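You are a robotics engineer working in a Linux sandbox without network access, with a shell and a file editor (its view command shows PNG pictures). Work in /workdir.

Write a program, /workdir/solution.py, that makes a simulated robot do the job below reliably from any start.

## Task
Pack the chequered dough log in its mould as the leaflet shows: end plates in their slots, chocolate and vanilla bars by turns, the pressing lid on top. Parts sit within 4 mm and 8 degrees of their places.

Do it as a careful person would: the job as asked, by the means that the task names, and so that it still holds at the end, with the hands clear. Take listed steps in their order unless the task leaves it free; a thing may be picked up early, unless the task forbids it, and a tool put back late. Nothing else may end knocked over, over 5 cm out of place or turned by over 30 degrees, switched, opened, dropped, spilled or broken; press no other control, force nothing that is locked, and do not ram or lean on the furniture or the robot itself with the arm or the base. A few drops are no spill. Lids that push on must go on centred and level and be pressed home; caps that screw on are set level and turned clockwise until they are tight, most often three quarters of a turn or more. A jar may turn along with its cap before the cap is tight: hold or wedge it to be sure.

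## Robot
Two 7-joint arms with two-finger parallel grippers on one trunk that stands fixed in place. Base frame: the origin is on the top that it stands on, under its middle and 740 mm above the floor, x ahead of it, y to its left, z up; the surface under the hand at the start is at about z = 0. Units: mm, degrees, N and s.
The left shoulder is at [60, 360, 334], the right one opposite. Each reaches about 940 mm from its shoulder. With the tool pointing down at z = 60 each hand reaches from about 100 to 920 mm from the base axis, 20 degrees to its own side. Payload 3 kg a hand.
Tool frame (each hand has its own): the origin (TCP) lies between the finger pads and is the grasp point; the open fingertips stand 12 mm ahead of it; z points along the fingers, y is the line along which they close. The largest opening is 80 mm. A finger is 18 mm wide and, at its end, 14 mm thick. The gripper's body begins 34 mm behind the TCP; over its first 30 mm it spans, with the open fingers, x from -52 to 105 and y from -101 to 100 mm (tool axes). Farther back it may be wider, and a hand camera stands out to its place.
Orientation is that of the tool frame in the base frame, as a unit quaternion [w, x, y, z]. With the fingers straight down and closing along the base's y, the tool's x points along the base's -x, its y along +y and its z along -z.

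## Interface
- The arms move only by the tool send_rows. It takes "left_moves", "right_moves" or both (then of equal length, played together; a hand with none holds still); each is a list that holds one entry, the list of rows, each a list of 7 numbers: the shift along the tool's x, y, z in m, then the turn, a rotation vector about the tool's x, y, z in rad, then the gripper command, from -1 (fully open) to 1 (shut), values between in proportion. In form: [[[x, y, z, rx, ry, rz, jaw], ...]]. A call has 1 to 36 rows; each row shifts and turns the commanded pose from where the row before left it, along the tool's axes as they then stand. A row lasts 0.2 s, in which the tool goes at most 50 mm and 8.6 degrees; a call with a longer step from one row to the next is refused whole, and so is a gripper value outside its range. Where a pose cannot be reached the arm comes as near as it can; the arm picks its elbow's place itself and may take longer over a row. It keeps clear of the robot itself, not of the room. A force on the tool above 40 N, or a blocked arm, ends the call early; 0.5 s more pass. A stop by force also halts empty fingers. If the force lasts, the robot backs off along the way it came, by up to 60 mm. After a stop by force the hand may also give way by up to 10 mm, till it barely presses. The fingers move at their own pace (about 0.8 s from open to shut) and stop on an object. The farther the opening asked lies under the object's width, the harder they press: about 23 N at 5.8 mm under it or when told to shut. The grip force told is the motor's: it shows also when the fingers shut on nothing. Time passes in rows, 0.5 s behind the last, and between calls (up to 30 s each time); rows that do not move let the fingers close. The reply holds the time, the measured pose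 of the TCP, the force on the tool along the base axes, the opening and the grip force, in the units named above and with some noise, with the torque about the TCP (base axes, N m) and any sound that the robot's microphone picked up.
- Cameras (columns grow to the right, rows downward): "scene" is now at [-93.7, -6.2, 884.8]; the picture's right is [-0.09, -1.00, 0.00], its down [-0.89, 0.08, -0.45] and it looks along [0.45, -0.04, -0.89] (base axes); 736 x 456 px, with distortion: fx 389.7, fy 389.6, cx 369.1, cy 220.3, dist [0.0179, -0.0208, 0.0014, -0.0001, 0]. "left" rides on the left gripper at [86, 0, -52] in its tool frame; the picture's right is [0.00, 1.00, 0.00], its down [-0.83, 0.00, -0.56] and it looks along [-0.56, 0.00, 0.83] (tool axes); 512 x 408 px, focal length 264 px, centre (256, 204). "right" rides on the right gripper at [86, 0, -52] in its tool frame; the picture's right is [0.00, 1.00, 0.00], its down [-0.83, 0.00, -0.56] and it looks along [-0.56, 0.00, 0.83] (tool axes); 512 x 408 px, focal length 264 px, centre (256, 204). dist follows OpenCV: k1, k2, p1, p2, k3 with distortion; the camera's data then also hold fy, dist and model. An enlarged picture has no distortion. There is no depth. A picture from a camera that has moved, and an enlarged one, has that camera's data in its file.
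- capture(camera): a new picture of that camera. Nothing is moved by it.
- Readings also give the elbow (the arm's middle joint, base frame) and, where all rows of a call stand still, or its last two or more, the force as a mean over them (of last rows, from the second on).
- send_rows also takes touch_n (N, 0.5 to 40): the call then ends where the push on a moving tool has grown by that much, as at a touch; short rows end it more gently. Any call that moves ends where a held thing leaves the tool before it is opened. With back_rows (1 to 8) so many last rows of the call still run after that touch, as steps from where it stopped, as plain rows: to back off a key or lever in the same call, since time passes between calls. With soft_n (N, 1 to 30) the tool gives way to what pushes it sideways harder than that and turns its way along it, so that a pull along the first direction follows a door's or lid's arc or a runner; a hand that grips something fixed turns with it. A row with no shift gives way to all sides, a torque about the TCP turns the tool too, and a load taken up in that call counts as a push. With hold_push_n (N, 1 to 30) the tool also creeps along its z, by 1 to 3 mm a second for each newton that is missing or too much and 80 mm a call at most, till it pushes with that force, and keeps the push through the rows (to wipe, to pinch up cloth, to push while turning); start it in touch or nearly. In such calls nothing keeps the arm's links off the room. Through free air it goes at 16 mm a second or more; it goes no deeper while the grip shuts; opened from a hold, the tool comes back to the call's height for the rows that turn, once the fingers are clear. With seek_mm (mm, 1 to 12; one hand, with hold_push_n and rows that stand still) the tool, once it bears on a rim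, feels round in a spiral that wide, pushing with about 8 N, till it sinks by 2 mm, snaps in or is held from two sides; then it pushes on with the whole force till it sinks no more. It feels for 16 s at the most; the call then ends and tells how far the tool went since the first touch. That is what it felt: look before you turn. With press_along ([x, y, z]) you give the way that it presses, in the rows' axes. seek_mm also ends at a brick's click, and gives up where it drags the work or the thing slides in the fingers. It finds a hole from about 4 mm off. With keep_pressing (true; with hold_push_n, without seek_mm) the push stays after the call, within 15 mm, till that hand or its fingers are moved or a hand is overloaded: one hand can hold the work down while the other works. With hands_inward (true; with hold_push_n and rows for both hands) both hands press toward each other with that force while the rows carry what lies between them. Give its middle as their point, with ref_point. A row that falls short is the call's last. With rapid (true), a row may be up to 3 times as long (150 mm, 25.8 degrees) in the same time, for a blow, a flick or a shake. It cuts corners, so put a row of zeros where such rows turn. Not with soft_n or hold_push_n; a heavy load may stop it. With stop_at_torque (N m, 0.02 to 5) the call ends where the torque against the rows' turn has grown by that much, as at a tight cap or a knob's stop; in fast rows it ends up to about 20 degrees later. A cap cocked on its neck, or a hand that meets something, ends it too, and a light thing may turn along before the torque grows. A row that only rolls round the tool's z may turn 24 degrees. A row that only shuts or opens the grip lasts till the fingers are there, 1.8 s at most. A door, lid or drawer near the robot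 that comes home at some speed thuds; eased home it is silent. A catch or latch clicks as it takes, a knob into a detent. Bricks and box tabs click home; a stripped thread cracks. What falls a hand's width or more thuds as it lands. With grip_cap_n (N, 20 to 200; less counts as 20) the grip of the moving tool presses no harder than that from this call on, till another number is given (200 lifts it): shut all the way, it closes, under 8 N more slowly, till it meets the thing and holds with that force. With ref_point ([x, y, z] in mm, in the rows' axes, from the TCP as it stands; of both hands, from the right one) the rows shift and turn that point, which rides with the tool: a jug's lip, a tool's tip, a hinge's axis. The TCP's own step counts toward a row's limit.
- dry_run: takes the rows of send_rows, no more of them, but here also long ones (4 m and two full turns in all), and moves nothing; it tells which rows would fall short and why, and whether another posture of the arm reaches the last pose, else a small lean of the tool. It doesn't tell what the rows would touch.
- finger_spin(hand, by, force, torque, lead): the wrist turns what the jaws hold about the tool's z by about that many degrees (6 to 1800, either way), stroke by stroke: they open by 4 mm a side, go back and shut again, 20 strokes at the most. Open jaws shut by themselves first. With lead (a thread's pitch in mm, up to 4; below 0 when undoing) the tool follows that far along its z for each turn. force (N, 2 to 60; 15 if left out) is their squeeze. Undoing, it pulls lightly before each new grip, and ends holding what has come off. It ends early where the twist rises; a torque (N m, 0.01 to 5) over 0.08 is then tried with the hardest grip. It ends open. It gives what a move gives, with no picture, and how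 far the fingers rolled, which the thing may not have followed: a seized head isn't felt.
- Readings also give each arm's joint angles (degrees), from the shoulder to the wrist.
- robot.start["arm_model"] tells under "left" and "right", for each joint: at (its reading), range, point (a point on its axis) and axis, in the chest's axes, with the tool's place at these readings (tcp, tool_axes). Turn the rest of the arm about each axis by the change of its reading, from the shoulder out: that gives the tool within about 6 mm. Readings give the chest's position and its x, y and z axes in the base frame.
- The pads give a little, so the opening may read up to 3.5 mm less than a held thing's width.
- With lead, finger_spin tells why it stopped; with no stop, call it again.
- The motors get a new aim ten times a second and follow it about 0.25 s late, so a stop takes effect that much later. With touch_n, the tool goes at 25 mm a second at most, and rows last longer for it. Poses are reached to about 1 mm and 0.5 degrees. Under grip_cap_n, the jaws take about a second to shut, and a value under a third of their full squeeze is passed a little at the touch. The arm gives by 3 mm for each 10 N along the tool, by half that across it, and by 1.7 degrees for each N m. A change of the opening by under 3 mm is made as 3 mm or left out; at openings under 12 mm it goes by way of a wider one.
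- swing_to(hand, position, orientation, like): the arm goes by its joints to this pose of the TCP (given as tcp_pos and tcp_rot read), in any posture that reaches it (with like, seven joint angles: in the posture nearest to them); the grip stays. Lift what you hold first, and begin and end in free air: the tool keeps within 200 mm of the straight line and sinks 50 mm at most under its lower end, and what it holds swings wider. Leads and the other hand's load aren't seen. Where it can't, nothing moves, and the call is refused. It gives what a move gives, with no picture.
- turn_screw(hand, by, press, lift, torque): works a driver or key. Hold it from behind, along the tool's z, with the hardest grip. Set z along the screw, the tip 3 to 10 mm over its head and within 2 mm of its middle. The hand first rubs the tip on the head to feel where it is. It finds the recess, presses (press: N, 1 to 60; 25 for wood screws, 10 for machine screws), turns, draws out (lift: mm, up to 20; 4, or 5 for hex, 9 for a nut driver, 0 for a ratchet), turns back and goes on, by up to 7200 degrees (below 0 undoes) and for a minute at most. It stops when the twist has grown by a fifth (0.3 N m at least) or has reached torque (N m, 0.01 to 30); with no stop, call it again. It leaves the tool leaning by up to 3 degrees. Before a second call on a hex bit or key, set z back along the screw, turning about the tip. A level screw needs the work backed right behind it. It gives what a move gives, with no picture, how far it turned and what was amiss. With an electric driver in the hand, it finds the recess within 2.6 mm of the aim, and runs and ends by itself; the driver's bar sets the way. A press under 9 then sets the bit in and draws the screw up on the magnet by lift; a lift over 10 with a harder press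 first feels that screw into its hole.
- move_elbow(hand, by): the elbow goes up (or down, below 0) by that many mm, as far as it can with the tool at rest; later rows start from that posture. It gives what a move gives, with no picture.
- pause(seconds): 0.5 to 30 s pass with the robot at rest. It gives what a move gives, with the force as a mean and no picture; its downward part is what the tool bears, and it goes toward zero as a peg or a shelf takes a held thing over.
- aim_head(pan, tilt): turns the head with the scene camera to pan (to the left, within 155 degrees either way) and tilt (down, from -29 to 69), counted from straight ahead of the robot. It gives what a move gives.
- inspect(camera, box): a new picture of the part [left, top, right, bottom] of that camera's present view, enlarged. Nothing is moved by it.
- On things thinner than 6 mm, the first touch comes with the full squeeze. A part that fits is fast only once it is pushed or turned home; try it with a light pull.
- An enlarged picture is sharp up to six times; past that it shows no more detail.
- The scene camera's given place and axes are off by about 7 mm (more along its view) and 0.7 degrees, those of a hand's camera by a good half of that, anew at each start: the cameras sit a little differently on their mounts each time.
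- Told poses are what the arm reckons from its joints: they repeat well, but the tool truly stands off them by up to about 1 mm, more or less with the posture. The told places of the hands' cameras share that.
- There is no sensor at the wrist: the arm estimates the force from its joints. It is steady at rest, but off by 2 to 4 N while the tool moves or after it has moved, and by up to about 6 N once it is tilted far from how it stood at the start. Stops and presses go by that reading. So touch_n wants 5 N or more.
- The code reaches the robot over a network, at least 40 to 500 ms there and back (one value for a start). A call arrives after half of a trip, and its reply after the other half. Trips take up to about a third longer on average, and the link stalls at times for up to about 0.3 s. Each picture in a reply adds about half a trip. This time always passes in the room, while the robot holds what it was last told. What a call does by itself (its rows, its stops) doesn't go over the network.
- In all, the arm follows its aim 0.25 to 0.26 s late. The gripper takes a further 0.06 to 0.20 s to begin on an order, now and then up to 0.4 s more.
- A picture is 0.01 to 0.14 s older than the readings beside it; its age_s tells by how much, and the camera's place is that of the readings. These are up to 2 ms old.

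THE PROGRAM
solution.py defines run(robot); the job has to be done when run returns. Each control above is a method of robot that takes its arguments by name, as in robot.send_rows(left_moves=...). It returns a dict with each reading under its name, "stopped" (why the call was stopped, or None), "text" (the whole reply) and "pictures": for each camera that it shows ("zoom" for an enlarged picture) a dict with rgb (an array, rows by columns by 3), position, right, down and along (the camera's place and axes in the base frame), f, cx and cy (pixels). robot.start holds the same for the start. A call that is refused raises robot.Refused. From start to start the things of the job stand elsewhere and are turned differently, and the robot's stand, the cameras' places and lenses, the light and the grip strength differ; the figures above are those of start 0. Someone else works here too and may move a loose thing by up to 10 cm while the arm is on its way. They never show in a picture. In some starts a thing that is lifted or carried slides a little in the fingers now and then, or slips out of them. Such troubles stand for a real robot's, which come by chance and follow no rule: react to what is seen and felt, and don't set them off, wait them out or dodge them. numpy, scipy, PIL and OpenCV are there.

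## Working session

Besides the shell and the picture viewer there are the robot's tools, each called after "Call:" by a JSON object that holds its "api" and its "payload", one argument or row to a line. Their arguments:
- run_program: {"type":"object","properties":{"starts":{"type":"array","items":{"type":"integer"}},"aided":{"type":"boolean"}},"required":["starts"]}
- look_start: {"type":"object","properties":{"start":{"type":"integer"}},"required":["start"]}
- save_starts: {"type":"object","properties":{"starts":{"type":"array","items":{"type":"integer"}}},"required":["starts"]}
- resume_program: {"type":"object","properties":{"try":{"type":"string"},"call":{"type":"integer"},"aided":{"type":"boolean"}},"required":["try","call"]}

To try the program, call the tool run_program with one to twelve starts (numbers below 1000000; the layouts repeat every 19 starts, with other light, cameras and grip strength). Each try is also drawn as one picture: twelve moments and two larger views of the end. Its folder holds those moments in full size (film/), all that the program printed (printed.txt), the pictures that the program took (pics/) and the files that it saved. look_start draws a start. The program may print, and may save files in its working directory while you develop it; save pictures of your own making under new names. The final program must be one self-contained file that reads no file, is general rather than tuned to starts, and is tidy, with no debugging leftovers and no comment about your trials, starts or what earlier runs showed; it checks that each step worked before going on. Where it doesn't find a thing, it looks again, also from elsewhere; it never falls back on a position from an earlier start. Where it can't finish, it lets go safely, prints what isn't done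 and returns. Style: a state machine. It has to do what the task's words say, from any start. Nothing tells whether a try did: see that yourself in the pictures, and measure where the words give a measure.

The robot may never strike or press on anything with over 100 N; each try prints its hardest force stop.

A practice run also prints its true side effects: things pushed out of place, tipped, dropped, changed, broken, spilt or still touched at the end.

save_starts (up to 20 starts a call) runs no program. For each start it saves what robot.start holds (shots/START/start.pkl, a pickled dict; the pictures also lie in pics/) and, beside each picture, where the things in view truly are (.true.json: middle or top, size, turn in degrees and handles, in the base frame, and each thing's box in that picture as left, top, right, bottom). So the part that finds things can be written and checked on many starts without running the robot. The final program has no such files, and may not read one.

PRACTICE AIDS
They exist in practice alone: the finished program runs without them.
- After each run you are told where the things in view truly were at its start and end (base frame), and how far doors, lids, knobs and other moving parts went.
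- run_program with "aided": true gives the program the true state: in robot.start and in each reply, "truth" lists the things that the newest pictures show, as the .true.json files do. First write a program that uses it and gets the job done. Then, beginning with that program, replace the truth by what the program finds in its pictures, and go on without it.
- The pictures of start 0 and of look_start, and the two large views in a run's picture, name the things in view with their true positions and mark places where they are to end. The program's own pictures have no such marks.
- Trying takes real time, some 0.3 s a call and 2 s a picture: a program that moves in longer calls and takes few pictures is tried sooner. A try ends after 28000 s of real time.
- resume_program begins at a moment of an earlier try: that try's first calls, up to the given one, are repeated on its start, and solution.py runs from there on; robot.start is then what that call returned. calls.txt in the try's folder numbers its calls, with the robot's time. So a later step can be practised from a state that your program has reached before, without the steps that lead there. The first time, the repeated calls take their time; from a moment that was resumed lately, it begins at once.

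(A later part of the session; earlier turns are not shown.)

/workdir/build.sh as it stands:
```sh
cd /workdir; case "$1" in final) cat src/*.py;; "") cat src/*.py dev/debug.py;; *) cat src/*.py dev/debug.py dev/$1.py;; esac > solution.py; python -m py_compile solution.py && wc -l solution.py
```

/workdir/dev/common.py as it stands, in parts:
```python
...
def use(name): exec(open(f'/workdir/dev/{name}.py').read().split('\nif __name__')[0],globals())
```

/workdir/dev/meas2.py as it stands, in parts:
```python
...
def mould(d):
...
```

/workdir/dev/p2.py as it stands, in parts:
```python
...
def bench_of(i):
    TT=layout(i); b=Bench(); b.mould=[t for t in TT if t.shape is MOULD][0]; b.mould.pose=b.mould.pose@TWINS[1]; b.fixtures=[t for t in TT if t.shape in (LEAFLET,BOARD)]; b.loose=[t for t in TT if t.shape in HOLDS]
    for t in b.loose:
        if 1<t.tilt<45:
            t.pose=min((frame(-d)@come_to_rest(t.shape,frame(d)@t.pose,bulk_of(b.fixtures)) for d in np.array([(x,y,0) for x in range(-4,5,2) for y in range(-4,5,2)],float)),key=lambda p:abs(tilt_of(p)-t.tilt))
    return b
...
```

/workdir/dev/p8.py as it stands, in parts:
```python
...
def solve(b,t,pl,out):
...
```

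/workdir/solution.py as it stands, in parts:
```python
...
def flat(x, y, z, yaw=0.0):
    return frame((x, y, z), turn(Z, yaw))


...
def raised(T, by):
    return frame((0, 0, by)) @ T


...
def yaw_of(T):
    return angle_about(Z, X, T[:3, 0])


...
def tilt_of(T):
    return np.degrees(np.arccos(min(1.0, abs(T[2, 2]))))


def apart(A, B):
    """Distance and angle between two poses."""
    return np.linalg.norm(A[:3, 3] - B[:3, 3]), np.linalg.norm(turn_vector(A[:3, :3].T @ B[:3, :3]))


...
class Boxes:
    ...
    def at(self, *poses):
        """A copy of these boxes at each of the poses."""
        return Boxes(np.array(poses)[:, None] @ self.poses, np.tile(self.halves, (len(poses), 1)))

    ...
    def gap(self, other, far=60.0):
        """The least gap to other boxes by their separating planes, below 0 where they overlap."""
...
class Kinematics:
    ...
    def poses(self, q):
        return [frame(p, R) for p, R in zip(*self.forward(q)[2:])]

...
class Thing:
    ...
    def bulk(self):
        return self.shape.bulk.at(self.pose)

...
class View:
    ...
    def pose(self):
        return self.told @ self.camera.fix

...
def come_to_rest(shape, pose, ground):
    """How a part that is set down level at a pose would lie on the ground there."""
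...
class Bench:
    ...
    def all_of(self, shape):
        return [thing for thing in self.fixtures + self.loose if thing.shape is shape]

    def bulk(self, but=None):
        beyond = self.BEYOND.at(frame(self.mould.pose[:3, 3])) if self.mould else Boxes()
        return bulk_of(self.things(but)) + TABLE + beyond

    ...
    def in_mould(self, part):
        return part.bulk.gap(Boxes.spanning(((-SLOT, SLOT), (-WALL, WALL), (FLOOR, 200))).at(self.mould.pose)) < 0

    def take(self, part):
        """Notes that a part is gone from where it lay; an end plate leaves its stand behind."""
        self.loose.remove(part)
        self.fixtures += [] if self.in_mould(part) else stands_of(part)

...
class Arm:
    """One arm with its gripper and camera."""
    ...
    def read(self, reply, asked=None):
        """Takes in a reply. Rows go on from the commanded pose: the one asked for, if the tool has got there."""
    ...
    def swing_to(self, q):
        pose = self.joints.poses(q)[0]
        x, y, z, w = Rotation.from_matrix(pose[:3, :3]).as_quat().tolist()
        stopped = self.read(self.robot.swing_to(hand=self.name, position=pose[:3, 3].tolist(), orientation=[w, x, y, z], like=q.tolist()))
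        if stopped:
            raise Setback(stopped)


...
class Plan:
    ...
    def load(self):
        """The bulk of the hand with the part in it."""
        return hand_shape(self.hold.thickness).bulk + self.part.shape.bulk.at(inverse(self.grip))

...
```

```bash
cd /workdir; cat dev/p8.py dev/p2.py dev/common.py; ls dev runs | head -150
```

```text
exec(open('/workdir/dev/common.py').read()); use('p2')
def case(k):
    rng=np.random.default_rng(k); b=bench_of(int(rng.integers(19))); n=int(rng.integers(5,11))
    for pl in b.places[:n]: b.take(b.all_of(pl.shape)[0]); pl.sits=pl.pose
    t=b.all_of(b.places[n].shape)[0]; b.loose=[t]+b.all_of(LID); ob=b.bulk(t)
    while 1:
        r,a=rng.uniform(150,260),np.radians(rng.uniform(-70,70)); side=rng.choice(SIGNS); c=np.array([60,side*360])
        T=come_to_rest(t.shape,flat(*(c+r*np.array([np.cos(a),np.sin(a)])),25,rng.random()*360),ob)
        bulk=t.shape.bulk.at(raised(T,1.5))
        if tilt_of(T)<20 and bulk.gap(ob)>-1 and T[0,3]>170 and bulk.distance(np.array([*c,9.]))>125 and abs(T[1,3]-b.mould.pose[1,3])<450: break
    t.pose=T; return b,t,b.places[n]
def solve(b,t,pl,out):
    S=b.aim(pl)
    for k in range(6):
        p=best_plan(b,arms,[t],S)
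        if p and p.cost<AWKWARD: break
        n=best_nudge(b,arms,[t],S,p.cost if p else np.inf)
        if not n: break
        b.tried[n.manner]+=1
        t.pose=slide(t,n.track(),b.bulk(t),13 if isinstance(n,Drag) else 3)
        out.append(f'{type(n).__name__[0]}{n.arm.name[0]}{n.cost:.0f}/{np.abs(n.lean).max():.0f}>{t.pose[:2,3]}'); p=None
    return p
if __name__=='__main__':
  for k in range(int(sys.argv[1]),int(sys.argv[2])):
    b,t,pl=case(k); t0=time.time(); out=[t.pose[:2,3],round(yaw_of(t.pose)%180)]; p=solve(b,t,pl,out)
    print(k,*out,f'{p.arm.name[0]}{p.cost:.0f}' if p else 'NONE',f'{time.time()-t0:.0f}s',flush=True)
exec(open('/workdir/dev/common.py').read())
np.set_printoptions(precision=0)
class Rb: start=pickle.load(open('shots/0/start.pkl','rb'))
arms=[Arm(Rb,h) for h in('right','left')]
def bench_of(i):
    TT=layout(i); b=Bench(); b.mould=[t for t in TT if t.shape is MOULD][0]; b.mould.pose=b.mould.pose@TWINS[1]; b.fixtures=[t for t in TT if t.shape in (LEAFLET,BOARD)]; b.loose=[t for t in TT if t.shape in HOLDS]
    for t in b.loose:
        if 1<t.tilt<45:
            t.pose=min((frame(-d)@come_to_rest(t.shape,frame(d)@t.pose,bulk_of(b.fixtures)) for d in np.array([(x,y,0) for x in range(-4,5,2) for y in range(-4,5,2)],float)),key=lambda p:abs(tilt_of(p)-t.tilt))
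    return b
def pack(b,out):
    for pl in b.open_places():
        S=b.aim(pl)
        for k in range(4):
            p=best_plan(b,arms,b.all_of(pl.shape),S)
            if p and p.cost<45: break
            t0=time.time(); n=best_nudge(b,arms,b.all_of(pl.shape),S,p.cost if p else np.inf)
            if not n: break
            end=slide(n.part,n.track(),b.bulk(n.part),13 if isinstance(n,Drag) else 3)
            out.append(f'{type(n).__name__}({n.part.pose[:2,3]}>{end[:2,3]} {n.arm.name[0]}{n.cost:.0f} s{getattr(n,"swing","")} y{n.yaw} l{n.lean} was {p and round(p.cost)} {time.time()-t0:.0f}s)'); n.part.pose=end
        if p is None:
            out.append('NONE'+str([t.pose[:2,3] for t in b.all_of(pl.shape)])); b.loose.remove(b.all_of(pl.shape)[0])
        else:
            ob=b.bulk(p.part); d=p.drop(ob); g=p.pick_gap(ob)
            out.append(f'{p.arm.name[0]}{p.cost:.0f}'+(f'p{tilt_of(p.grip):.0f}' if tilt_of(p.grip)>1 else '')+(f'd{d:.1f}' if d>9.5 else '')+(f'g{g:.0f}' if g<5 else '')+(f'o{p.opening}' if p.opening!=p.hold.loose else '')); b.take(p.part)
        pl.sits=pl.pose
if __name__=='__main__':
  for i in map(int,sys.argv[1:]):
    b=bench_of(i); out=[]; t0=time.time(); nb=len(b.all_of(BOARD)); pack(b,out)
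    print(i,f'b{nb}',round(time.time()-t0),*out,flush=True)
import pickle,json,time,sys,glob,os
for f in sorted(glob.glob('/workdir/src/[a-f]_*.py')): exec(compile(open(f).read(),f,'exec'))
np.set_printoptions(precision=2,suppress=True,linewidth=200)
class Cam:
    def __init__(s): s.fix=np.eye(4); s.corrected=False
KIND={'chocolate dough bar':CHOCOLATE,'vanilla dough bar':VANILLA,'end plate':PLATE,'pressing lid':LID,'log mould':MOULD,'leaflet':LEAFLET,'dough bar board':BOARD,'mould parts board':BOARD}
def true_things(T):
    out=[]
    for t in T:
        if t['name'] not in KIND: continue
        s=KIND[t['name']]; P=flat(*t['centre'],t['yaw'])
        if s in (MOULD,BOARD): P[2,3]=0
        if s is LEAFLET: P=at_height(P,0)@flat(0,-93.5,0)
        th=Thing(s,P); th.tilt=t.get('tilt',0); out.append(th)
    return out
def draw(view,things,others=(),scale=1,colour=(0,255,0)):
    im=np.clip(view.rgb-8,0,255).astype('u1')[:,:,::-1].copy()
    if scale!=1: im=cv2.resize(im,None,fx=scale,fy=scale,interpolation=cv2.INTER_CUBIC)
    for t in things:
        P,N,off,c,g=view.match(t,[o for o in list(things)+list(others) if o is not t],1.0)
        at=view.pixels(carry(inverse(view.pose),P))[0]
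        good=(c>FAINT)&(np.abs(off)<.3+.6*g)
        for q,k in zip((at+.5)*scale-.5,good): cv2.circle(im,(int(q[0]*16),int(q[1]*16)),16,colour if k else (0,0,255),-1,cv2.LINE_AA,shift=4)
    return im
def six(T): return np.array([*T[:3,3],*turn_vector(T[:3,:3])])
def sheet(ims,n,name='/workdir/dev/a.png'):
    H=max(i.shape[0] for i in ims); W=max(i.shape[1] for i in ims)
    out=np.zeros((H*((len(ims)+n-1)//n),W*n,3),np.uint8)
    for k,i in enumerate(ims): out[k//n*H:k//n*H+i.shape[0],k%n*W:k%n*W+i.shape[1]]=i
    cv2.imwrite(name,out)
def load_pic(run,n):
    f=glob.glob(f'{run}/pics/{n:03d}_zoom.json')[0]; p=json.load(open(f)); p['rgb']=cv2.imread(f[:-4]+'png')[:,:,::-1]; return p
def load_view(run,ns,fix=np.eye(4)):
    c=Cam(); c.fix=fix; return View(c,[load_pic(run,n) for n in ns])
def load_fits(run):
    run=glob.glob(f'/workdir/runs/{run}*')[0]; F=pickle.load(open(run+'/fits.pkl','rb'))
    calls=[l.split() for l in open(run+'/calls.txt') if l[0].isdigit()]
    nums=sorted(int(os.path.basename(f)[:-10]) for f in glob.glob(run+'/pics/*_zoom.json'))
    ins=[int(c[0]) for c in calls if c[3]=='inspect']
    return run,F,dict(zip(ins,nums))
SH={s.name:s for s in(CHOCOLATE,VANILLA,PLATE,LID,MOULD,LEAFLET,BOARD,STAND)}
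def others_of(L): return [Thing(SH.get(n) or hand_shape(17),P) for n,P in L]

def layout(n):
    out=[]
    for k in (n%19,n%19+19):
        for cam in('scene','left','right'):
            for t in true_things(json.load(open(f'/workdir/shots/{k}/pics/000_{cam}.true.json'))['things']):
                if all(o.shape is not t.shape or apart(o.pose,t.pose)[0]>10 for o in out) and abs(t.pose[1,3])<700: out.append(t)
    return out

def use(name): exec(open(f'/workdir/dev/{name}.py').read().split('\nif __name__')[0],globals())
dev:
a.png
b.png
b1.py
b2.py
b3.py
b4.py
b5.py
c1.py
cases.pkl
common.py
debug.py
dragtest.py
drop.py
e1.py
e10.py
e11.py
e2.py
e3.py
e4.py
e5.py
e6.py
e7.py
e8.py
e9.py
ed.py
fit_ml0.png
fit_ml1.png
fit_ml2.png
fit_ml3.png
fit_ml4.png
fit_mr0.png
fit_mr1.png
fit_mr2.png
fit_mr3.png
fit_mr4.png
fit_mr5.png
fit_mr6.png
h0.py
h1.py
h2.py
h3.py
h4.py
h5.py
h6.py
k1.py
keep.py
kin.py
l1.py
l2.py
lg.sh
lib0.py
lp.sh
m0.png
m1.png
m2.png
meas.py
meas2.py
only.py
p1.py
p10.py
p11.py
p12.py
p2.out
p2.py
p2a.out
p2b.out
p3.py
p4.py
p5.py
p6.py
p7.py
p8.py
p8_0.out
p9.py
q1.py
q2.py
r1.py
rect.py
refit.py
s0.py
s1.py
s2.py
s3.py
s4.py
src_021
survey.py
t1.py
tile.py
top.py
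u0.py
u1.py
u1_0.pkl
u1_1.pkl
u2.py
u3.py
v1.py
v2.py
vs.py
w0.py
w1.py
w1_0.pkl
w1_1.pkl
w2.py
w2_0.pkl
w2_1.pkl
w3.py
w4.py
w5.py

runs:
002_start1
003_start0
004_start0
005_start0
006_start0
007_start7
008_start5
009_start10
009_start13
010_start10
010_start13
011_start0
011_start10
011_start13
012_start0
012_start10
012_start13
013_start0
014_start0
014_start10
014_start13
016_start38
016_start39
016_start41
017_start4
018_start4
019_start4
020_start4
020_start6
021_start0
021_start1
021_start3
021_start5
021_start8
021_start9
022_start0
023_start0
023_start1
024_start12
```

```bash
cd /workdir; sed -n 575,680p runs/038_start113/log.txt | cut -c1-220
```

```text
   v435 fit board 0.97 at [365.3 191.5  -0. ] moved [-0.8 -3.7  0.   0.   0.  -0.1] err [ 3.3 -0.5 -5. ] -0.4 tilt 0.0/0  
   v435 fit board 0.00 at [ 357.9 -325.1   -0.1] moved [0. 0. 0. 0. 0. 0.] err [  -4.1 -517.1   -5.1] 9.2 tilt 0.0/0  
   dry every row is in reach
close_in #436 t=639 cpu=144 bar 3 of layer 3
   #437 r to [193.5 181.9  66.6] off [ 0.3  0.  -0.3] [0.  0.2 0.2] F [1.4, -1.7, 0.2] w 28.1 0.2
   v438 settle chocolate bar 0.89 at [204.8 239.9   9. ] moved [-0.3  0.5 -0.   0.1 -0.  -0.1] err [-0.2 -0.1  0. ] -0.4 tilt 0.0/90  
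   dry every row is in reach
nudge #439 t=642 cpu=145 bar 3 of layer 3
   #440 r to [198.4 187.7  45.6] off [ 0.1  0.1 -0.5] [-0.1  0.1 -0.2] F [3.1, -0.3, 0.7] w 28.1 0.0
   #441 r to [203.7 193.8  24.6] off [ 0.8 -0.3  0.1] [ 0.   0.  -0.2] F [1.1, -1.5, 2.6] w 28.1 0.1
   STOPPED send_rows stopped in row 1 (right hand): the held thing left the tool; the commanded pose is now the measured one
   #442 r to [203.9 193.7  24.6] off [ 0.4 -0.2  0.2] [ 0.   0.  -0.1] F [1.4, -1.4, 2.9] w 17.6 1.1
   #443 r to [310.3 124.5  37.6] off [-0.2 -0.4  0.5] [-0.1  0.  -0.1] F [1.7, 0.0, 1.2] w 16.9 0.1
   #444 r to [310.3 124.3  37.7] off [-0.2 -0.2  0.2] [-0.1  0.  -0. ] F [1.7, 0.0, 1.1] w 28.1 0.1
   #445 r to [308.4 115.5  91.1] off [ 0.3 -0.1 -0.5] [-0.  0. -0.] F [1.9, -3.5, -0.1] w 28.1 0.0
   #446 r to [298.3  66.  221.5] off [-0.2 -0.3 -0.5] [-0.1  0.  -0.1] F [1.8, -1.3, 1.0] w 28.1 0.1
   v447 fit board 1.00 at [363.  192.3  -0. ] moved [ 0.9  2.2  0.  -0.  -0.   0. ] err [ 1.   0.3 -5. ] -0.3 tilt 0.0/0  
   v447 fit board 0.00 at [ 357.9 -325.1   -0.1] moved [0. 0. 0. 0. 0. 0.] err [  -4.1 -517.1   -5.1] 9.2 tilt 0.0/0  
   v447 settle chocolate bar 0.29 at [284.7 174.2  19. ] moved [ 9.9 -2.4 10.   0.   0.   1.2] err [ 46.7 -67.8  -0. ] -0.3 tilt 0.0/90  
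   v447 settle chocolate bar 0.51 at [226.1 149.1  19. ] moved [ 2.6  1.6 10.   0.  -0.  -2.3] err [-11.9 -92.9   0. ] -30.3 tilt 0.0/90  
   v447 settle chocolate bar 0.35 at [351.1  53.5   9. ] moved [-4.3  1.8  0.   0.   0.   4.1] err [ -0.9 104.5 -20. ] -89.9 tilt 0.0/0  
choose #447 t=661 cpu=147 bar 3 of layer 3
search #447 t=661 cpu=147 bar 3 of layer 3
   STOPPED swing_to stopped (right hand): the force on the tool passed its limit at 40 N (the readings are from after the stop); the commanded pose is now the measured one
  !! Setback('stopped (right hand): the force on the tool passed its limit at 40 N (the readings are from after the stop); the commanded pose is now the measured one')
recover #448 t=666 cpu=147 bar 3 of layer 3
   #449 r to [419.1 -97.7 200. ] off [-0.8  1.2 -0.8] [-0.  -0.1  0.3] F [0.3, -0.8, 2.8] w 28.1 0.0
choose #449 t=668 cpu=147 bar 3 of layer 3
search #449 t=668 cpu=147 bar 3 of layer 3
   v460 fit board 0.88 at [362.4 192.7  -0. ] moved [ 0.5  0.6 -0.   0.   0.  -0.1]   
   v460 fit board 0.98 at [ 359.5 -326.1   -0.1] moved [-1.4 -1.3 -0.  -0.  -0.   0.1]   
   v460 settle chocolate bar 0.91 at [238.1 243.8  19. ] moved [ 0.4  0.8 -0.   0.   0.  -4.3] err [ 0.1  1.8 -0. ] -0.3 tilt 0.0/90  
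choose #460 t=678 cpu=151 bar 3 of layer 3
   plan right [238.1 243.8  19. ] cost 18 [  0.   0.  14.   0. -10.   0.] 28 0
approach #460 t=678 cpu=151 bar 3 of layer 3
   #462 swing right [ 31.  14.  42. 125.  -2.  39. -51.] off 0.2
   #463 r to [222.4 194.3 220.3] off [0.1 0.  0. ] [0. 0. 0.] F [3.0, -1.5, 1.4] w 0.0 29.0
   #464 r to [222.5 194.3 220.3] off [0.3 1.  0.1] [0. 0. 0.] F [2.8, -1.7, 1.3] w 28.1 0.1
   v465 settle chocolate bar 0.90 at [237.7 242.6  19. ] moved [-0.7  1.   0.  -0.  -0.   0. ] err [-0.3  0.6 -0. ] -0.2 tilt 0.0/90  
   v465 fit board 1.00 at [361.3 192.4  -0. ] moved [-0.2  1.1  0.   0.  -0.   0.1] err [-0.7  0.4 -5. ] -0.3 tilt 0.0/0  
   v465 fit board 0.00 at [ 359.5 -326.1   -0.1] moved [0. 0. 0. 0. 0. 0.] err [  -2.5 -518.1   -5.1] 9.2 tilt 0.0/0  
   dry every row is in reach
close_in #466 t=690 cpu=152 bar 3 of layer 3
   #467 r to [242.  236.1  77.3] off [-0.3  0.5 -0.5] [-0.1 -0.1 -0.1] F [0.1, -2.3, 2.1] w 28.1 0.0
   v468 settle chocolate bar 0.91 at [237.7 242.9  19. ] moved [ 0.1 -0.2  0.   0.  -0.   0.1] err [-0.3  0.9  0. ] -0.2 tilt 0.0/90  
   dry every row is in reach
grasp #469 t=692 cpu=153 bar 3 of layer 3
   #470 r to [240.1 239.4  56.6] off [ 1.   0.8 -0.3] [-0.1 -0.1 -0.2] F [1.0, -1.5, 0.9] w 28.1 0.0
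   #471 r to [237.7 242.9  33. ] off [-0.1 -0.5 -0.2] [-0.1 -0.1 -0.2] F [1.3, -1.9, 3.3] w 28.1 0.1
   #472 r to [237.7 242.7  33. ] off [-0.1  0.7  0.2] [-0.  -0.1  0.4] F [1.7, -1.3, 2.8] w 17.6 1.7
   #473 r to [237.6 242.4  52.8] off [-0.4 -0.3 -0.5] [-0. -0. -0.] F [1.8, -2.8, 1.4] w 17.6 2.5
   #474 r to [237.6 242.4 144.9] off [ 0.3 -0.5  0.2] [ 0.1 -0.1 -0. ] F [0.3, -0.7, -0.7] w 17.6 2.2
   v475 settle_held chocolate bar 0.90 at [238.3 241.  131.2] moved [-1.5  0.4 -0.1  0.   0.6 -0.3] err [-0.7 -0.   1.2] -0.4 tilt 0.5/90  
bring #475 t=700 cpu=154 bar 3 of layer 3
   #476 r to [350.7 -49.  144.9] off [ 0.6 -0.2 -0.6] [0.3 0.3 0.1] F [1.8, -2.4, 0.9] w 17.6 2.2
   #477 r to [350.7 -49.  130.9] off [ 0.2  0.  -0.3] [0.3 0.3 0.1] F [1.9, -1.2, 1.1] w 17.6 1.7
   v478 settle_held chocolate bar 0.97 at [350.8 -50.3 115.7] moved [-0.2  0.  -0.6  0.1  0.   0.1] err [-0.2 -0.3  0.7] 0.2 tilt 0.5/90  
   v478 fit mould 0.97 at [368.7 -50.9  -0.1] moved [-0.8  1.  -0.1  0.   0.   0.8] err [-0.3  0.1 -0.1] -0.2 tilt 0.0/0  
lower #478 t=706 cpu=154 bar 3 of layer 3
   #479 r to [350.8 -49.9 130.4] off [-0.1 -0.4 -0.3] [-0.2 -0.1  0.1] F [1.5, -0.8, 0.7] w 17.6 1.8
   #480 r to [350.8 -49.9 102.8] off [-0.   0.8 -0.1] [-0.2 -0.1  0.1] F [0.7, -3.0, 1.5] w 17.6 1.9
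   #481 r to [349.7 -49.9 101.8] off [0.4 0.1 0. ] [0.  0.1 0. ] F [1.4, -3.0, 1.7] w 17.6 2.0
   #482 r to [349.7 -49.9  89.8] off [ 0.2  0.3 -0.6] [0.1 0.2 0. ] F [2.3, -3.4, 1.6] w 17.6 1.8
   #483 r to [349.8 -49.8  89.7] off [ 0.1 -0.1 -0.5] [-0.   0.1 -0. ] F [2.1, -3.2, 2.0] w 28.4 0.2
   #484 r to [349.8 -49.8 114.5] off [-0.1 -0.   0.5] [0.1 0.1 0. ] F [1.5, -3.3, 2.0] w 28.4 0.1
   #485 r to [349.8 -49.8 152. ] off [0.3 0.1 0.5] [ 0.1  0.  -0. ] F [1.2, -1.4, 2.2] w 28.4 0.1
check #485 t=714 cpu=154 bar 3 of layer 3
   #486 r to [349.6 -21.1 200. ] off [-0.1 -0.1  0.3] [ 0.1  0.1 -0.2] F [0.4, -2.8, 0.3] w 28.4 0.1
   #488 r to [428.3 -20.  200. ] off [-0.2 -0.7 -0.4] [ 0.1 -0.1 -0.1] F [2.2, -1.5, 0.6] w 28.4 0.0
   v487 fit mould 0.93 at [368.6 -51.2  -0. ] moved [-0.3  0.1 -0.  -0.   0.  -0. ] err [-0.4 -0.2 -0. ] -0.2 tilt 0.0/0  
   v487 best_fit chocolate bar 0.88 at [349.4 -49.9  64.7] moved [ 1.6  0.2 -0.2 -0.   0.1  0. ] err [-0.6  1.1 -0.3] -0.2 tilt 0.1/90  
choose #489 t=717 cpu=155 bar 3 of layer 3
choose #489 t=717 cpu=155 bar 3 of layer 3
   plan right [ 432.8 -277.1   28. ] cost 5 [0. 0. 9. 0. 0. 0.] 28 0
approach #489 t=717 cpu=155 pressing lid
   #490 swing right [ 14. -19.   5. 156.   3.  43.   4.] off 0.2
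   #491 r to [ 423.9 -238.2  227.5] off [0.1 0.2 0. ] [-0.1 -0.   0.1] F [1.5, -1.3, 1.7] w 0.0 24.9
   #492 r to [ 424.  -238.2  227.5] off [ 0.1  0.1 -0.1] [-0.1 -0.   0.1] F [1.5, -1.2, 1.6] w 28.1 0.0
   v493 settle pressing lid 0.90 at [ 433.7 -278.4   27.9] moved [ 0.6 -1.4 -0.  -0.1  0.   0. ] err [ 0.7 -0.4 -0.1] 0.5 tilt 0.0/0  
   v493 fit board 0.00 at [361.3 192.4  -0. ] moved [0. 0. 0. 0. 0. 0.] err [  3.3 517.4 -12. ] -9.3 tilt 0.0/0  
   v493 fit board 1.00 at [ 358.  -325.1   -0.1] moved [1.4 1.1 0.  0.  0.  0. ] err [  0.   -0.1 -12.1] 0.2 tilt 0.0/0  
   dry every row is in reach
close_in #494 t=722 cpu=156 pressing lid
   #495 r to [ 433.7 -278.3   81.9] off [ 0.4 -0.3 -0.5] [ 0.  -0.1 -0.1] F [1.0, -2.1, -0.4] w 28.1 0.1
   v496 settle pressing lid 0.93 at [ 434.1 -277.9   27.9] moved [ 0.6  0.3  0.   0.   0.  -0.1] err [ 1.1  0.1 -0.1] 0.4 tilt 0.0/0  
   dry every row is in reach
grasp #497 t=725 cpu=157 pressing lid
   #498 r to [ 434.2 -277.9   60.9] off [0.6 0.7 0.3] [ 0.  -0.1  0.1] F [2.9, -2.1, 0.1] w 28.1 0.1
   #499 r to [ 434.1 -277.9   36.9] off [0.3 0.4 0.4] [ 0.  -0.1 -0. ] F [2.4, -2.5, 1.1] w 28.1 0.0
   #500 r to [ 434.2 -277.8   37. ] off [ 0.1  0.3 -0.1] [ 0.1 -0.1 -0. ] F [2.5, -2.9, 1.0] w 17.6 37.1
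   #501 r to [ 434.4 -277.5   57.3] off [ 0.2 -0.2  0.2] [-0. -0. -0.] F [0.2, -0.8, -0.3] w 17.6 37.2
   #502 r to [ 434.4 -277.5  149.4] off [ 0.4 -0.2  0.3] [-0. -0. -0.] F [1.3, -2.4, -0.3] w 17.6 36.6
   v503 settle_held pressing lid 0.90 at [ 433.  -278.   141.1] moved [-1.3  0.3  1.  -0.5  0.3 -0.3] err [-1.  -0.   0.1] 0.2 tilt 0.6/0  
bring #503 t=732 cpu=158 pressing lid
   STOPPED send_rows stopped in row 6 (right hand): the held thing left the tool; the commanded pose is now the measured one
   #504 r to [368.6 -49.5 148.3] off [  34.1 -121.4   -0.3] [ -0.2  -0.4 -41.5] F [1.1, -1.9, 0.6] w 0.0 28.3
  !! Setback('stopped in row 6 (right hand): the held thing left the tool; the commanded pose is now the measured one')
recover #504 t=736 cpu=158 pressing lid
   #505 r to [ 402.6 -171.1  200. ] off [-0.  -0.3  0.1] [ 0.1  0.  -0.1] F [0.4, -1.2, -0.5] w 0.0 28.0
put_back #505 t=738 cpu=158 pressing lid
   #506 r to [ 434.4 -277.5  149.4] off [-0.3 -0.1  0.1] [ 0.  -0.1 -0.2] F [0.0, -1.7, -0.9] w 0.0 28.3
   #507 r to [ 434.4 -277.5   62.3] off [ 0.3 -0.1  0.2] [ 0.  -0.2 -0.1] F [0.8, -1.4, 0.3] w 0.0 28.8
   #508 r to [ 434.5 -277.6   62.3] off [-0.1 -0.1  0. ] [-0.   0.3  0. ] F [0.6, -1.5, -0.1] w 28.1 0.0
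   #509 r to [ 434.5 -277.6   87.4] off [ 0.   0.2 -0.4] [-0.   0.1 -0.1] F [2.4, -1.9, 1.6] w 28.1 0.0
   #510 r to [ 434.5 -277.5  152. ] off [-0.5  0.3 -0. ] [-0.   0.1  0.1] F [1.7, -3.3, -1.3] w 28.1 0.1
choose #510 t=748 cpu=158 pressing lid
```

```bash
cd /workdir; grep -n -B6 -A3 "finds no way" runs/038_start107/log.txt runs/038_start111/log.txt | cut -c1-240; grep -n -B8 -A6 "STOPPED swing" runs/038_start113/log.txt | cut -c1-240; sed -n 440,452p runs/038_start113/calls.txt | cut -c1-300
```

```text
runs/038_start107/log.txt-412-   v317 fit mould 0.92 at [370.2 -50.5  -0.1] moved [-0.2 -0.2 -0.1  0.   0.   0. ] err [ 0.2 -0.5 -0.1] 0.5 tilt 0.0/0  
runs/038_start107/log.txt-413-   v317 best_fit chocolate bar 0.87 at [388.6 -49.1  64.8] moved [ 1.2  0.2 -0.1  0.   0.3  0.3] err [ 0.6  0.9 -0.2] 0.8 tilt 0.3/0  
runs/038_start107/log.txt-414-choose #319 t=548 cpu=78 bar 1 of layer 3
runs/038_start107/log.txt-415-choose #319 t=548 cpu=78 bar 1 of layer 3
runs/038_start107/log.txt-416-   plan left [ 224.6 -421.7   17.9] cost 8 Drag [ 298.7 -354.5   17.9   -4.3  -10.1   41.6] 180 (0, -15) 35.0
runs/038_start107/log.txt-417-approach #319 t=548 cpu=90 bar 2 of layer 3
runs/038_start107/log.txt:418:  !! Setback('the left arm finds no way')
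runs/038_start107/log.txt-419-recover #336 t=596 cpu=90 bar 2 of layer 3
runs/038_start107/log.txt-420-   #337 l to [ 251.7 -335.1  339.1] off [-0.   0.1  0.4] [-0.1 -0.   0. ] F [1.7, 0.1, -0.9] w 28.3 0.0
runs/038_start107/log.txt-421-choose #337 t=598 cpu=90 bar 2 of layer 3
--
runs/038_start111/log.txt-433-   v317 fit mould 0.91 at [371.4   0.3  -0. ] moved [ 0.5  0.1 -0.   0.  -0.   0.1] err [ 1.4  0.3 -0. ] 0.5 tilt 0.0/0  
runs/038_start111/log.txt-434-   v317 best_fit chocolate bar 0.95 at [390.2  -0.3  65.1] moved [-0.7 -0.2  0.1 -0.  -0.2 -0.1] err [1.2 0.7 0.1] 0.4 tilt 0.2/0  
runs/038_start111/log.txt-435-choose #319 t=577 cpu=110 bar 1 of layer 3
runs/038_start111/log.txt-436-choose #319 t=577 cpu=110 bar 1 of layer 3
runs/038_start111/log.txt-437-   plan left [ 218.8 -363.7   17.2] cost 6 Drag [ 283.3 -287.4   17.2   -6.5  -10.3   49.1] 180 (0, -15) 35.0
runs/038_start111/log.txt-438-approach #319 t=577 cpu=121 bar 2 of layer 3
runs/038_start111/log.txt:439:  !! Setback('the left arm finds no way')
runs/038_start111/log.txt-440-recover #331 t=612 cpu=122 bar 2 of layer 3
runs/038_start111/log.txt-441-   #332 l to [ 237.5 -269.7  343.5] off [ 0.4 -0.3  0.7] [-0.2  0.1 -0. ] F [1.4, 0.2, -2.0] w 28.3 0.0
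runs/038_start111/log.txt-442-choose #332 t=614 cpu=122 bar 2 of layer 3
590-   #446 r to [298.3  66.  221.5] off [-0.2 -0.3 -0.5] [-0.1  0.  -0.1] F [1.8, -1.3, 1.0] w 28.1 0.1
591-   v447 fit board 1.00 at [363.  192.3  -0. ] moved [ 0.9  2.2  0.  -0.  -0.   0. ] err [ 1.   0.3 -5. ] -0.3 tilt 0.0/0  
592-   v447 fit board 0.00 at [ 357.9 -325.1   -0.1] moved [0. 0. 0. 0. 0. 0.] err [  -4.1 -517.1   -5.1] 9.2 tilt 0.0/0  
593-   v447 settle chocolate bar 0.29 at [284.7 174.2  19. ] moved [ 9.9 -2.4 10.   0.   0.   1.2] err [ 46.7 -67.8  -0. ] -0.3 tilt 0.0/90  
594-   v447 settle chocolate bar 0.51 at [226.1 149.1  19. ] moved [ 2.6  1.6 10.   0.  -0.  -2.3] err [-11.9 -92.9   0. ] -30.3 tilt 0.0/90  
595-   v447 settle chocolate bar 0.35 at [351.1  53.5   9. ] moved [-4.3  1.8  0.   0.   0.   4.1] err [ -0.9 104.5 -20. ] -89.9 tilt 0.0/0  
596-choose #447 t=661 cpu=147 bar 3 of layer 3
597-search #447 t=661 cpu=147 bar 3 of layer 3
598:   STOPPED swing_to stopped (right hand): the force on the tool passed its limit at 40 N (the readings are from after the stop); the commanded pose is now the measured one
599-  !! Setback('stopped (right hand): the force on the tool passed its limit at 40 N (the readings are from after the stop); the commanded pose is now the measured one')
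600-recover #448 t=666 cpu=147 bar 3 of layer 3
601-   #449 r to [419.1 -97.7 200. ] off [-0.8  1.2 -0.8] [-0.  -0.1  0.3] F [0.3, -0.8, 2.8] w 28.1 0.0
602-choose #449 t=668 cpu=147 bar 3 of layer 3
603-search #449 t=668 cpu=147 bar 3 of layer 3
604-   v460 fit board 0.88 at [362.4 192.7  -0. ] moved [ 0.5  0.6 -0.   0.   0.  -0.1]   
440 643.9 s send_rows
441 645.4 s send_rows
442 646.6 s send_rows
443 656.2 s send_rows
444 657.2 s send_rows
445 659.1 s send_rows
446 661.0 s send_rows
447 661.1 s inspect
448 665.5 s swing_to
449 667.9 s send_rows
450 669.7 s swing_to
451 671.4 s swing_to
452 673.2 s swing_to
```

```bash
cd /workdir; ls runs/038_start113 | head -30; ls runs/038_start113/pics | tail -5; sed -n 556,576p runs/038_start113/log.txt | cut -c1-200; head -5 runs/038_start113/calls.txt; sed -n 316,340p runs/038_start107/calls.txt; grep -n "swing left" runs/038_start107/log.txt | tail -5; sed -n 421,432p runs/038_start107/log.txt | cut -c1-200
```

```text
calls.txt
film
film.png
fits.pkl
log.txt
pics
printed.txt
solution.py
v010.jpg
v015.jpg
v026.jpg
v038.jpg
v045.jpg
v055.jpg
v064.jpg
v067.jpg
v074.jpg
v077.jpg
v086.jpg
v095.jpg
v098.jpg
v105.jpg
v108.jpg
v117.jpg
v126.jpg
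v129.jpg
v136.jpg
v139.jpg
v148.jpg
v156.jpg
732_zoom.png
733_zoom.json
733_zoom.png
734_zoom.json
734_zoom.png
   #419 r to [369.6 -50.1 105. ] off [0.5 0.3 0.5] [ 0.1 -0.  -0.2] F [3.6, -3.2, 0.4] w 17.6 2.0
   #420 r to [369.6 -50.1 104. ] off [0.7 0.1 0.5] [0.2 0.  0.3] F [3.1, -2.9, 0.1] w 17.6 2.2
   #421 r to [369.6 -50.1  92. ] off [-0.5 -0.2  0. ] [0.2 0.  0.3] F [2.7, -2.6, 1.1] w 17.6 2.1
   #422 r to [369.5 -50.2  92. ] off [-0.3 -0.2  0.1] [0.1 0.  0.2] F [2.8, -2.7, 1.4] w 28.4 0.1
   #423 r to [369.4 -50.3 117. ] off [ 0.2 -0.3 -0. ] [0.1 0.  0.1] F [3.7, -1.8, 0.2] w 28.4 0.0
   #424 r to [369.4 -50.3 152. ] off [ 0.2  0.5 -0.5] [-0.3 -0.1 -0.3] F [3.2, -1.7, -1.8] w 28.4 0.0
check #424 t=618 cpu=133 bar 2 of layer 3
   #425 r to [369.7 -20.1 200. ] off [0.1 0.1 0.6] [ 0.  -0.2  0. ] F [2.3, -3.3, 0.0] w 28.4 0.1
   #427 r to [309.7 -20.1 200. ] off [ 0.3  0.3 -0.5] [-0.1 -0.1  0. ] F [2.3, -1.6, 0.7] w 28.4 0.0
   v426 fit mould 0.95 at [369.7 -50.    0.2] moved [0.1 0.1 0.2 0.  0.  0. ] err [-0.3 -0.   0.2] -0.0 tilt 0.0/0  
   v426 best_fit vanilla bar 0.97 at [368.5 -50.9  65.6] moved [-0.9  1.1  0.4  0.1 -0.4 -0.2] err [-0.5 -0.9  0.6] -0.2 tilt 0.4/0  
choose #428 t=620 cpu=134 bar 2 of layer 3
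choose #428 t=620 cpu=134 bar 2 of layer 3
   plan right [203.7 239.7   9. ] cost 21 Drag [287.5 165.1   9.    0.    0.  122.8] 180 (-15, 15) 35.0
approach #428 t=620 cpu=143 bar 3 of layer 3
   #432 swing right [  -3.   67.   89.  131.  -94.   70. -143.] off 4.1
   #433 r to [191.6 181.3 186.5] off [ 0.   0.  -0.1] [0. 0. 0.] F [1.1, -2.7, 1.3] w 0.0 25.4
   #434 r to [191.6 181.3 186.5] off [ 0.   0.  -0.1] [0. 0. 0.] F [1.1, -3.1, 1.2] w 28.1 0.1
   v435 settle chocolate bar 0.89 at [205.3 240.1   9. ] moved [ 0.4 -1.6  0.  -0.2  0.  -0.1] err [0.3 0.1 0. ] -0.4 tilt 0.1/90  
   v435 fit board 0.97 at [365.3 191.5  -0. ] moved [-0.8 -3.7  0.   0.   0.  -0.1] err [ 3.3 -0.5 -5. ] -0.4 tilt 0.0/0  
   v435 fit board 0.00 at [ 357.9 -325.1   -0.1] moved [0. 0. 0. 0. 0. 0.] err [  -4.1 -517.1   -5.1] 9.2 tilt 0.0/0  
1 1.4 s swing_to
2 2.8 s swing_to
3 4.4 s swing_to
4 5.8 s swing_to
5 7.0 s aim_head
316 545.7 s send_rows
317 546.1 s inspect
318 548.0 s send_rows
319 548.4 s inspect
320 563.7 s swing_to
321 565.7 s swing_to
322 568.8 s swing_to
323 571.8 s swing_to
324 573.5 s swing_to
325 576.0 s swing_to
326 577.7 s swing_to
327 579.5 s swing_to
328 582.4 s swing_to
329 584.0 s swing_to
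330 585.5 s swing_to
331 587.1 s swing_to
332 588.6 s swing_to
333 591.0 s swing_to
334 592.5 s swing_to
335 594.1 s swing_to
336 595.8 s swing_to
337 598.0 s send_rows
338 613.5 s swing_to
339 615.0 s send_rows
340 616.5 s send_rows
214:   #168 swing left [ 19.   3.   7. 132.  -1.  45. -54.] off 2.7
254:   #198 swing left [ 65.  23.   4. 103.  -2.  54.  71.] off 1.7
337:   #261 swing left [ 68.  13.  -0. 118.   0.  48.  34.] off 2.2
424:   #338 swing left [ 48.  44.  31.  86.  -4.  40. -70.] off 0.5
449:   #354 swing left [ 69.  57.   4.  46.  -4.  77. -67.] off 1.5
choose #337 t=598 cpu=90 bar 2 of layer 3
   plan left [ 224.6 -421.7   17.9] cost 13 Drag [ 298.7 -354.5   17.9   -4.3  -10.1   41.6] 180 (0, -30) 35.0
approach #337 t=598 cpu=104 bar 2 of layer 3
   #338 swing left [ 48.  44.  31.  86.  -4.  40. -70.] off 0.5
   #339 l to [ 264.8 -377.1  197.6] off [ 0.   0.  -0.1] [-0.  -0.  -0.1] F [0.4, -1.1, 0.4] w 0.0 26.2
   #340 l to [ 264.8 -377.1  197.5] off [ 0.   0.  -0.1] [-0.  -0.  -0.1] F [0.4, -1.1, 0.5] w 28.1 0.0
   v341 settle vanilla bar 1.00 at [ 224.  -421.5   18. ] moved [-0.3  0.5  0.3 -0.1 -0.2 -0.6] err [-0.  -1.5  0. ] -0.4 tilt 10.9/11  
   v341 fit board 0.00 at [361.7 203.2   0. ] moved [0. 0. 0. 0. 0. 0.] err [  1.7 513.2 -12. ] -2.0 tilt 0.0/0  
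   v341 fit board 1.00 at [ 360.4 -313.3   -0.1] moved [ 2.  0. -0. -0. -0. -0.] err [  0.4  -3.3 -12.1] -0.4 tilt 0.0/0  
   dry every row is in reach
close_in #342 t=616 cpu=104 bar 2 of layer 3
   #343 l to [ 264.9 -376.1   78.5] off [-0.3 -0.1  0.2] [-0.   0.3 -0.1] F [0.0, -0.9, 0.8] w 28.1 0.1
```

```bash
cd /workdir; grep -h "STOPPED swing" runs/*/log.txt | cut -c1-150 | sort | uniq -c; grep -l "STOPPED swing" runs/*/log.txt; grep -c "finds no way" runs/03[0-9]*/log.txt | grep -v ":0"; grep -h "swing \(left\|right\)" runs/03[5-8]*/log.txt | awk '{print $NF}' | sort -n | awk '{a[NR]=$1} END{print NR, a[int(NR*.5)], a[int(NR*.9)], a[int(NR*.97)], a[int(NR*.99)], a[NR]}'
```

```text
      1    STOPPED swing_to stopped (right hand): the force on the tool passed its limit at 40 N (the readings are from after the stop); the commanded pose is
      1    STOPPED swing_to stopped (right hand): the force on the tool passed its limit at 41 N (the readings are from after the stop); the commanded pose is
runs/027_start14/log.txt
runs/038_start113/log.txt
runs/031_start2/log.txt:1
runs/033_start70/log.txt:1
runs/038_start107/log.txt:1
runs/038_start111/log.txt:1
218 1.3 3.1 5.1 9.6 25.7
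```

```bash
cd /workdir; for f in p9 p10 p11 p12; do echo "== $f"; head -c 900 dev/$f.py; echo; done; cat dev/drop.py; cat dev/ed.py; grep -n -B4 -A3 "STOPPED swing" runs/027_start14/log.txt | cut -c1-200
```

```text
== p9
exec(open('/workdir/dev/common.py').read()); use('p8')
def case2(xy=None):
    b=bench_of(2); t=[q for q in b.all_of(VANILLA) if q.pose[1,3]<-400][0]
    for pl in b.places[:9]:
        b.take([q for q in b.all_of(pl.shape) if q is not t][0]); pl.sits=pl.pose
    if xy: t.pose[:2,3]=xy
    return b,t,b.places[9]
if __name__=='__main__':
  for xy in (None,(218.3,-462.3)):
    b,t,pl=case2(xy); S=b.aim(pl); print(best_plan(b,arms,[t],S))
    for cramped,end,part,manners in sorted(nudges(b,arms,t),key=lambda o:o[0]):
        t0=time.time(); n=best_manner(b,arms,t,manners)
        s=f'{cramped:.0f} {end[:3,3]} {yaw_of(end):.0f} '
        if n:
            start,t.pose=t.pose,end; p=best_plan(b,arms,[t],S); t.pose=start
            s+=f'{type(n).__name__} {n.arm.name} {n.cost:.0f} lean {n.lean} yaw {n.yaw} -> {p and round(p.cost)}'
        print(s,f'{time.time()-t0:.1f}s',flush=True)

== p10
exec(open('/workdir/dev/common.py').read()); use('p9')
b,t,pl=case2(); ob=b.bulk(t)
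for toll,n in drags(t,X,0,30):
    hand=hand_shape(28).bulk
    g1=hand.at(*glide(n.way_in()[:1]+n.way_ahead(ob),15)).gap(ob,8); g2=hand.at(*glide(n.way_in(),15)).gap(t.bulk,8)
    s=''
    for arm in arms:
        f,m,_=arm.through(n.way_in(),n.way_ahead(ob)[2:],ob.tall())
        q=arm.joints.postures(n.way_in()[-1],6)
        s+=f' {arm.name[0]}: n{len(q)} room {arm.room(arm.joints.forward(q),ob.tall()).max(initial=-99) if len(q) else -99:.0f} m{m.max(initial=-9):.0f}'
    print(n.lean,n.yaw,n.way_in()[-1][:3,3],f'{g1:.1f} {g2:.1f}',s)

== p11
exec(open('/workdir/dev/p2.py').read().split("if __name__")[0])
H=Hold(float(sys.argv[1]),18,17.45,BAR_HOLD.pitches)
for s in (CHOCOLATE,VANILLA): HOLDS[s].append(H)
for i in map(int,sys.argv[2:]):
    b=bench_of(i); out=[]; t0=time.time(); nb=len(b.all_of(BOARD)); pack(b,out)
    print(i,f'b{nb}',round(time.time()-t0),*out,flush=True)

== p12
exec(open('/workdir/dev/p2.py').read().split("if __name__")[0])
for i in (1,3,4,5,6,8,9,10,13,18):
 b=bench_of(i)
 for bar in b.all_of(CHOCOLATE):
  if bar.tilt%90 or bar.pose[0,3]<300: continue
  home=bar.pose; n=0; s0=X if home[1,0]>0 else -X
  for heading,pose in ((s0,home),(-s0,home@frame(60*s0))):
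    bar.pose=pose
    for roll,p in ((0,0),(15,30),(15,45)):
      n+=bool(best_manner(b,arms[1:],bar,[(0,d) for yaw in (0,180) for s in SIGNS if (d:=Drag(bar,heading,60,0,yaw,(roll,s*p))).grip[:3,2]@heading<=1e-6]))
  bar.pose=home
  if n>1: print(i,bar.pose[:3,3],yaw_of(home),n,flush=True)

# practice harness: lets go of parts on purpose, to practise finding and picking them up again
DROP_SHAPES, STOP_AFTER = (PLATE,), 2
_bring, _choose, HS = Job.bring, Job.choose, {'n': 0, 'rng': None}
def bring(self):
    plan = self.plan; arm = plan.arm
    HS['rng'] = HS['rng'] or np.random.default_rng(int(self.robot.start['pictures']['scene']['rgb'].sum()) % 100000)
    if plan.part.shape in DROP_SHAPES and HS['n'] < 2 and not plan.part.tumbled:
        HS['n'] += 1; u = HS['rng'].random()
        self.trail += plan.way_over(arm.commanded)
        way = glide(self.trail[1:], 12)
        k = int(u * (len(way) - 3))
        if way[k][2, 3] < arm.pose[2, 3] - 5: arm.move(way[k])
        else: arm.move(*way[max(i for i in range(k + 1) if apart(way[i], arm.pose)[0] < 13 or i == 0):k + 1][::2], way[k])
        arm.opening = plan.hold.loose; arm.try_move(way[k + 1], way[k + 2], step=15); arm.set_jaws(0.0)
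        log('   HARNESS let go at', arm.pose[:3, 3], f'u={u:.2f}')
        raise Setback('let go on purpose')
    return _bring(self)
def choose(self):
    if len(self.bench.places) - len(self.bench.open_places()) >= STOP_AFTER: return self.finish
    return _choose(self)
Job.bring, Job.choose = bring, choose
def sub(f,a,b):
    f='/workdir/'+f; s=open(f).read(); assert s.count(a)==1,(f,s.count(a),a); open(f,'w').write(s.replace(a,b))
321-   #251 swing right [  2.  16. -14. 115.   5.  49. -24.] off 0.2
322-   #252 r to [ 648. -470.  220.] off [-0.2  0.8 -0.3] [ 0.1  0.  -0.1] F [-0.2, 1.5, 0.2] w 28.1 0.1
323-   STOPPED send_rows stopped in row 10 (right hand): the force on the tool passed its limit at 40 N (the readings are from after the stop); the commanded pose is now the measured one
324-   #254 r to [ 648. -470.  160.] off [ 0.1  0.9 15.7] [ -0.2  -0.3 -21.3] F [0.5, 1.2, 0.3] w 28.1 0.0
325:   STOPPED swing_to stopped (right hand): the force on the tool passed its limit at 41 N (the readings are from after the stop); the commanded pose is now the measured one
326-   #259 swing right [-11.  25.   2. 101.  -1.  54. -19.] off 2.1
327-   STOPPED send_rows stopped in row 1 (right hand): the force on the tool passed its limit at 45 N (the readings are from after the stop); the commanded pose is now the measured one
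328-   #260 r to [ 708. -470.  220.] off [-10.4  -0.2  -6.2] [ 0.2  1.6 -2.4] F [-6.0, 1.8, 2.5] w 28.1 0.1
```

```bash
cd /workdir; cat > dev/p13.py <<'E'
exec(open('/workdir/dev/common.py').read()); use('p8')
def case(k,lid):
    rng=np.random.default_rng(k); b=bench_of(int(rng.integers(19))); n=11 if lid else int(rng.integers(2,11))
    for pl in b.places[:n]: b.take(min(b.all_of(pl.shape),key=lambda t:apart(t.pose,b.mould.pose)[0])); pl.sits=pl.pose
    t=min(b.all_of(b.places[n].shape),key=lambda t:apart(t.pose,b.mould.pose)[0]); ob=b.bulk(t); P,M=t.pose,b.mould.pose
    for _ in range(500):
        u=rng.random(); dy=(yaw_of(M)-yaw_of(P)+90)%180-90
        xy=P[:2,3]+u*(M-P)[:2,3]+rng.normal(size=2)*22
        T=come_to_rest(t.shape,flat(*xy,t.shape.height+43,yaw_of(P)+u*dy+rng.normal()*25),ob)
        if tilt_of(T)<25 and t.shape.bulk.at(raised(T,1.5)).gap(ob)>-1:
            t.pose=T
            if not b.in_mould(t) and apart(T,M)[0]<200: break
    return b,t,b.places[n]
if __name__=='__main__':
  for k in range(int(sys.argv[2]),int(sys.argv[3])):
    b,t,pl=case(k,sys.argv[1]=='lid'); t0=time.time(); out=[(t.pose-b.mould.pose)[:3,3],round(yaw_of(t.pose)%180),f't{tilt_of(t.pose):.0f}']; p=solve(b,t,pl,out)
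    print(k,*out,f'{p.arm.name[0]}{p.cost:.0f}' if p else 'NONE',f'{time.time()-t0:.0f}s',flush=True)
E
export OMP_NUM_THREADS=1 OPENBLAS_NUM_THREADS=1
nohup python dev/p13.py lid 0 60 > dev/p13_lid.out 2>&1 &
cat > dev/swingtest.py <<'E'
def run(robot):
    s0 = pickle.load(open('/workdir/shots/0/start.pkl', 'rb'))
    r = robot.pause(seconds=0.5)
    class R:
        start = dict(s0, **{k: v for k, v in r.items() if k != 'pictures'})
        def __getattr__(s, n): return getattr(robot, n)
    arm = Arm(R(), 'right'); print(arm.q, arm.pose[:3, 3])
    goal = Arm.PARK
    for a in ([goal], [np.array([arm.q[0], *goal[1:6], arm.q[6]])]):
        n = int(np.ceil(np.abs(a[0] - arm.q).max() / 50))
        for q in np.linspace(arm.q, a[0], n + 1)[1:]: print('  ', q, arm.joints.poses(q)[0][:3, 3], arm.joints.poses(q)[0][:3, 2])
    n = int(np.ceil(np.abs(goal - arm.q).max() / 50)); q = np.linspace(arm.q, goal, n + 1)[1]
    try: arm.swing_to(q)
    except Exception as e: print(repr(e))
    print(arm.q, arm.pose[:3, 3], arm.pose[:3, 2])
E
cp solution.py dev/solution_038.py; sh build.sh swingtest
```

```text
1858 solution.py
```

Call:
{"api": "resume_program", "payload": {
  "try": "038_start113",
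  "call": 447,
  "aided": true
}}

```text
start 113: the program ran to its end; ended at 664 s after 2 calls; force stops 0; side effects: none; picture: runs/039_start113/film.png
truly, at the start (base frame, mm): chocolate dough bar middle [205.0, 240.0, 9.0], turned -87.0 degrees; vanilla dough bar middle [238.0, -237.0, 19.0], turned -110.0 degrees; chocolate dough bar middle [312.0, 189.0, 19.0], turned -86.0 degrees; vanilla dough bar middle [284.0, -315.0, 19.0], turned 13.0 degrees; chocolate dough bar middle [362.0, 192.0, 19.0], turned -86.0 degrees; vanilla dough bar middle [296.0, -367.0, 19.0], turned 13.0 degrees; chocolate dough bar middle [412.0, 195.0, 19.0], turned -86.0 degrees; vanilla dough bar middle [308.0, -419.0, 19.0], turned 13.0 degrees; chocolate dough bar middle [456.0, 231.0, 19.0], turned 101.0 degrees; end plate middle [409.0, -369.0, 51.0], turned -77.0 degrees; end plate middle [468.0, -355.0, 51.0], turned -77.0 degrees; pressing lid middle [433.0, -278.0, 28.0], turned 12.0 degrees; leaflet middle [638.0, 7.0, 133.0], turned -86.0 degrees; mould parts board middle [358.0, -325.0, 12.0], turned -77.0 degrees; dough bar board middle [362.0, 192.0, 5.0], turned -86.0 degrees; log mould middle [370.0, -50.0, 43.0], turned -90.0 degrees
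truly, at the end (base frame, mm): chocolate dough bar middle [238.0, 242.0, 19.0], turned -56.0 degrees; vanilla dough bar middle [389.0, -51.0, 47.0], turned 90.0 degrees; chocolate dough bar middle [388.0, -49.0, 65.0], turned -90.0 degrees; vanilla dough bar middle [352.0, -50.0, 47.0], turned -90.0 degrees; chocolate dough bar middle [352.0, -51.0, 29.0], turned 90.0 degrees; vanilla dough bar middle [369.0, -50.0, 65.0], turned 90.0 degrees; chocolate dough bar middle [389.0, -50.0, 29.0], turned -90.0 degrees; end plate middle [371.0, -114.0, 61.0], turned 0.0 degrees; end plate middle [369.0, 14.0, 61.0], turned 0.0 degrees; pressing lid middle [433.0, -278.0, 28.0], turned 12.0 degrees; log mould middle [370.0, -50.0, 43.0], turned -90.0 degrees; leaflet middle [638.0, 7.0, 133.0], turned -86.0 degrees; mould parts board middle [358.0, -325.0, 12.0], turned -77.0 degrees; dough bar board middle [362.0, 192.0, 5.0], turned -86.0 degrees
[ -38.2   59.4   94.7  144.3  -78.9   49.4 -195.5] [298.3  65.3 220.5]
   [ -28.7   33.3   71.   137.   -59.2   64.5 -146.6] [409.6 -98.5 114.6] [ 0.1 -0.4 -0.9]
   [-19.1   7.2  47.4 129.7 -39.5  79.7 -97.8] [ 488.9 -256.8  230.4] [-0.1 -0.7 -0.7]
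   [ -9.6 -18.9  23.7 122.3 -19.7  94.8 -48.9] [ 455.9 -329.5  437.1] [-0.2 -0.5 -0.8]
   [  0. -45.   0. 115.   0. 110.   0.] [ 315.6 -360.   617.4] [-0. -0. -1.]
   [ -38.2   24.6   63.1  134.5  -52.6   69.6 -195.5] [ 480.2 -249.   133.2] [-0.1 -0.5 -0.8]
   [ -38.2  -10.2   31.6  124.8  -26.3   89.8 -195.5] [ 459.3 -498.9  367.1] [-0.5 -0.5 -0.8]
   [ -38.2  -45.     0.   115.     0.   110.  -195.5] [ 260.8 -518.   617.4] [-0. -0. -1.]
[ -27.8   32.2   70.2  136.9  -58.2   63.9 -147.1] [409.9 -98.7 115. ] [ 0.1 -0.4 -0.9]
```

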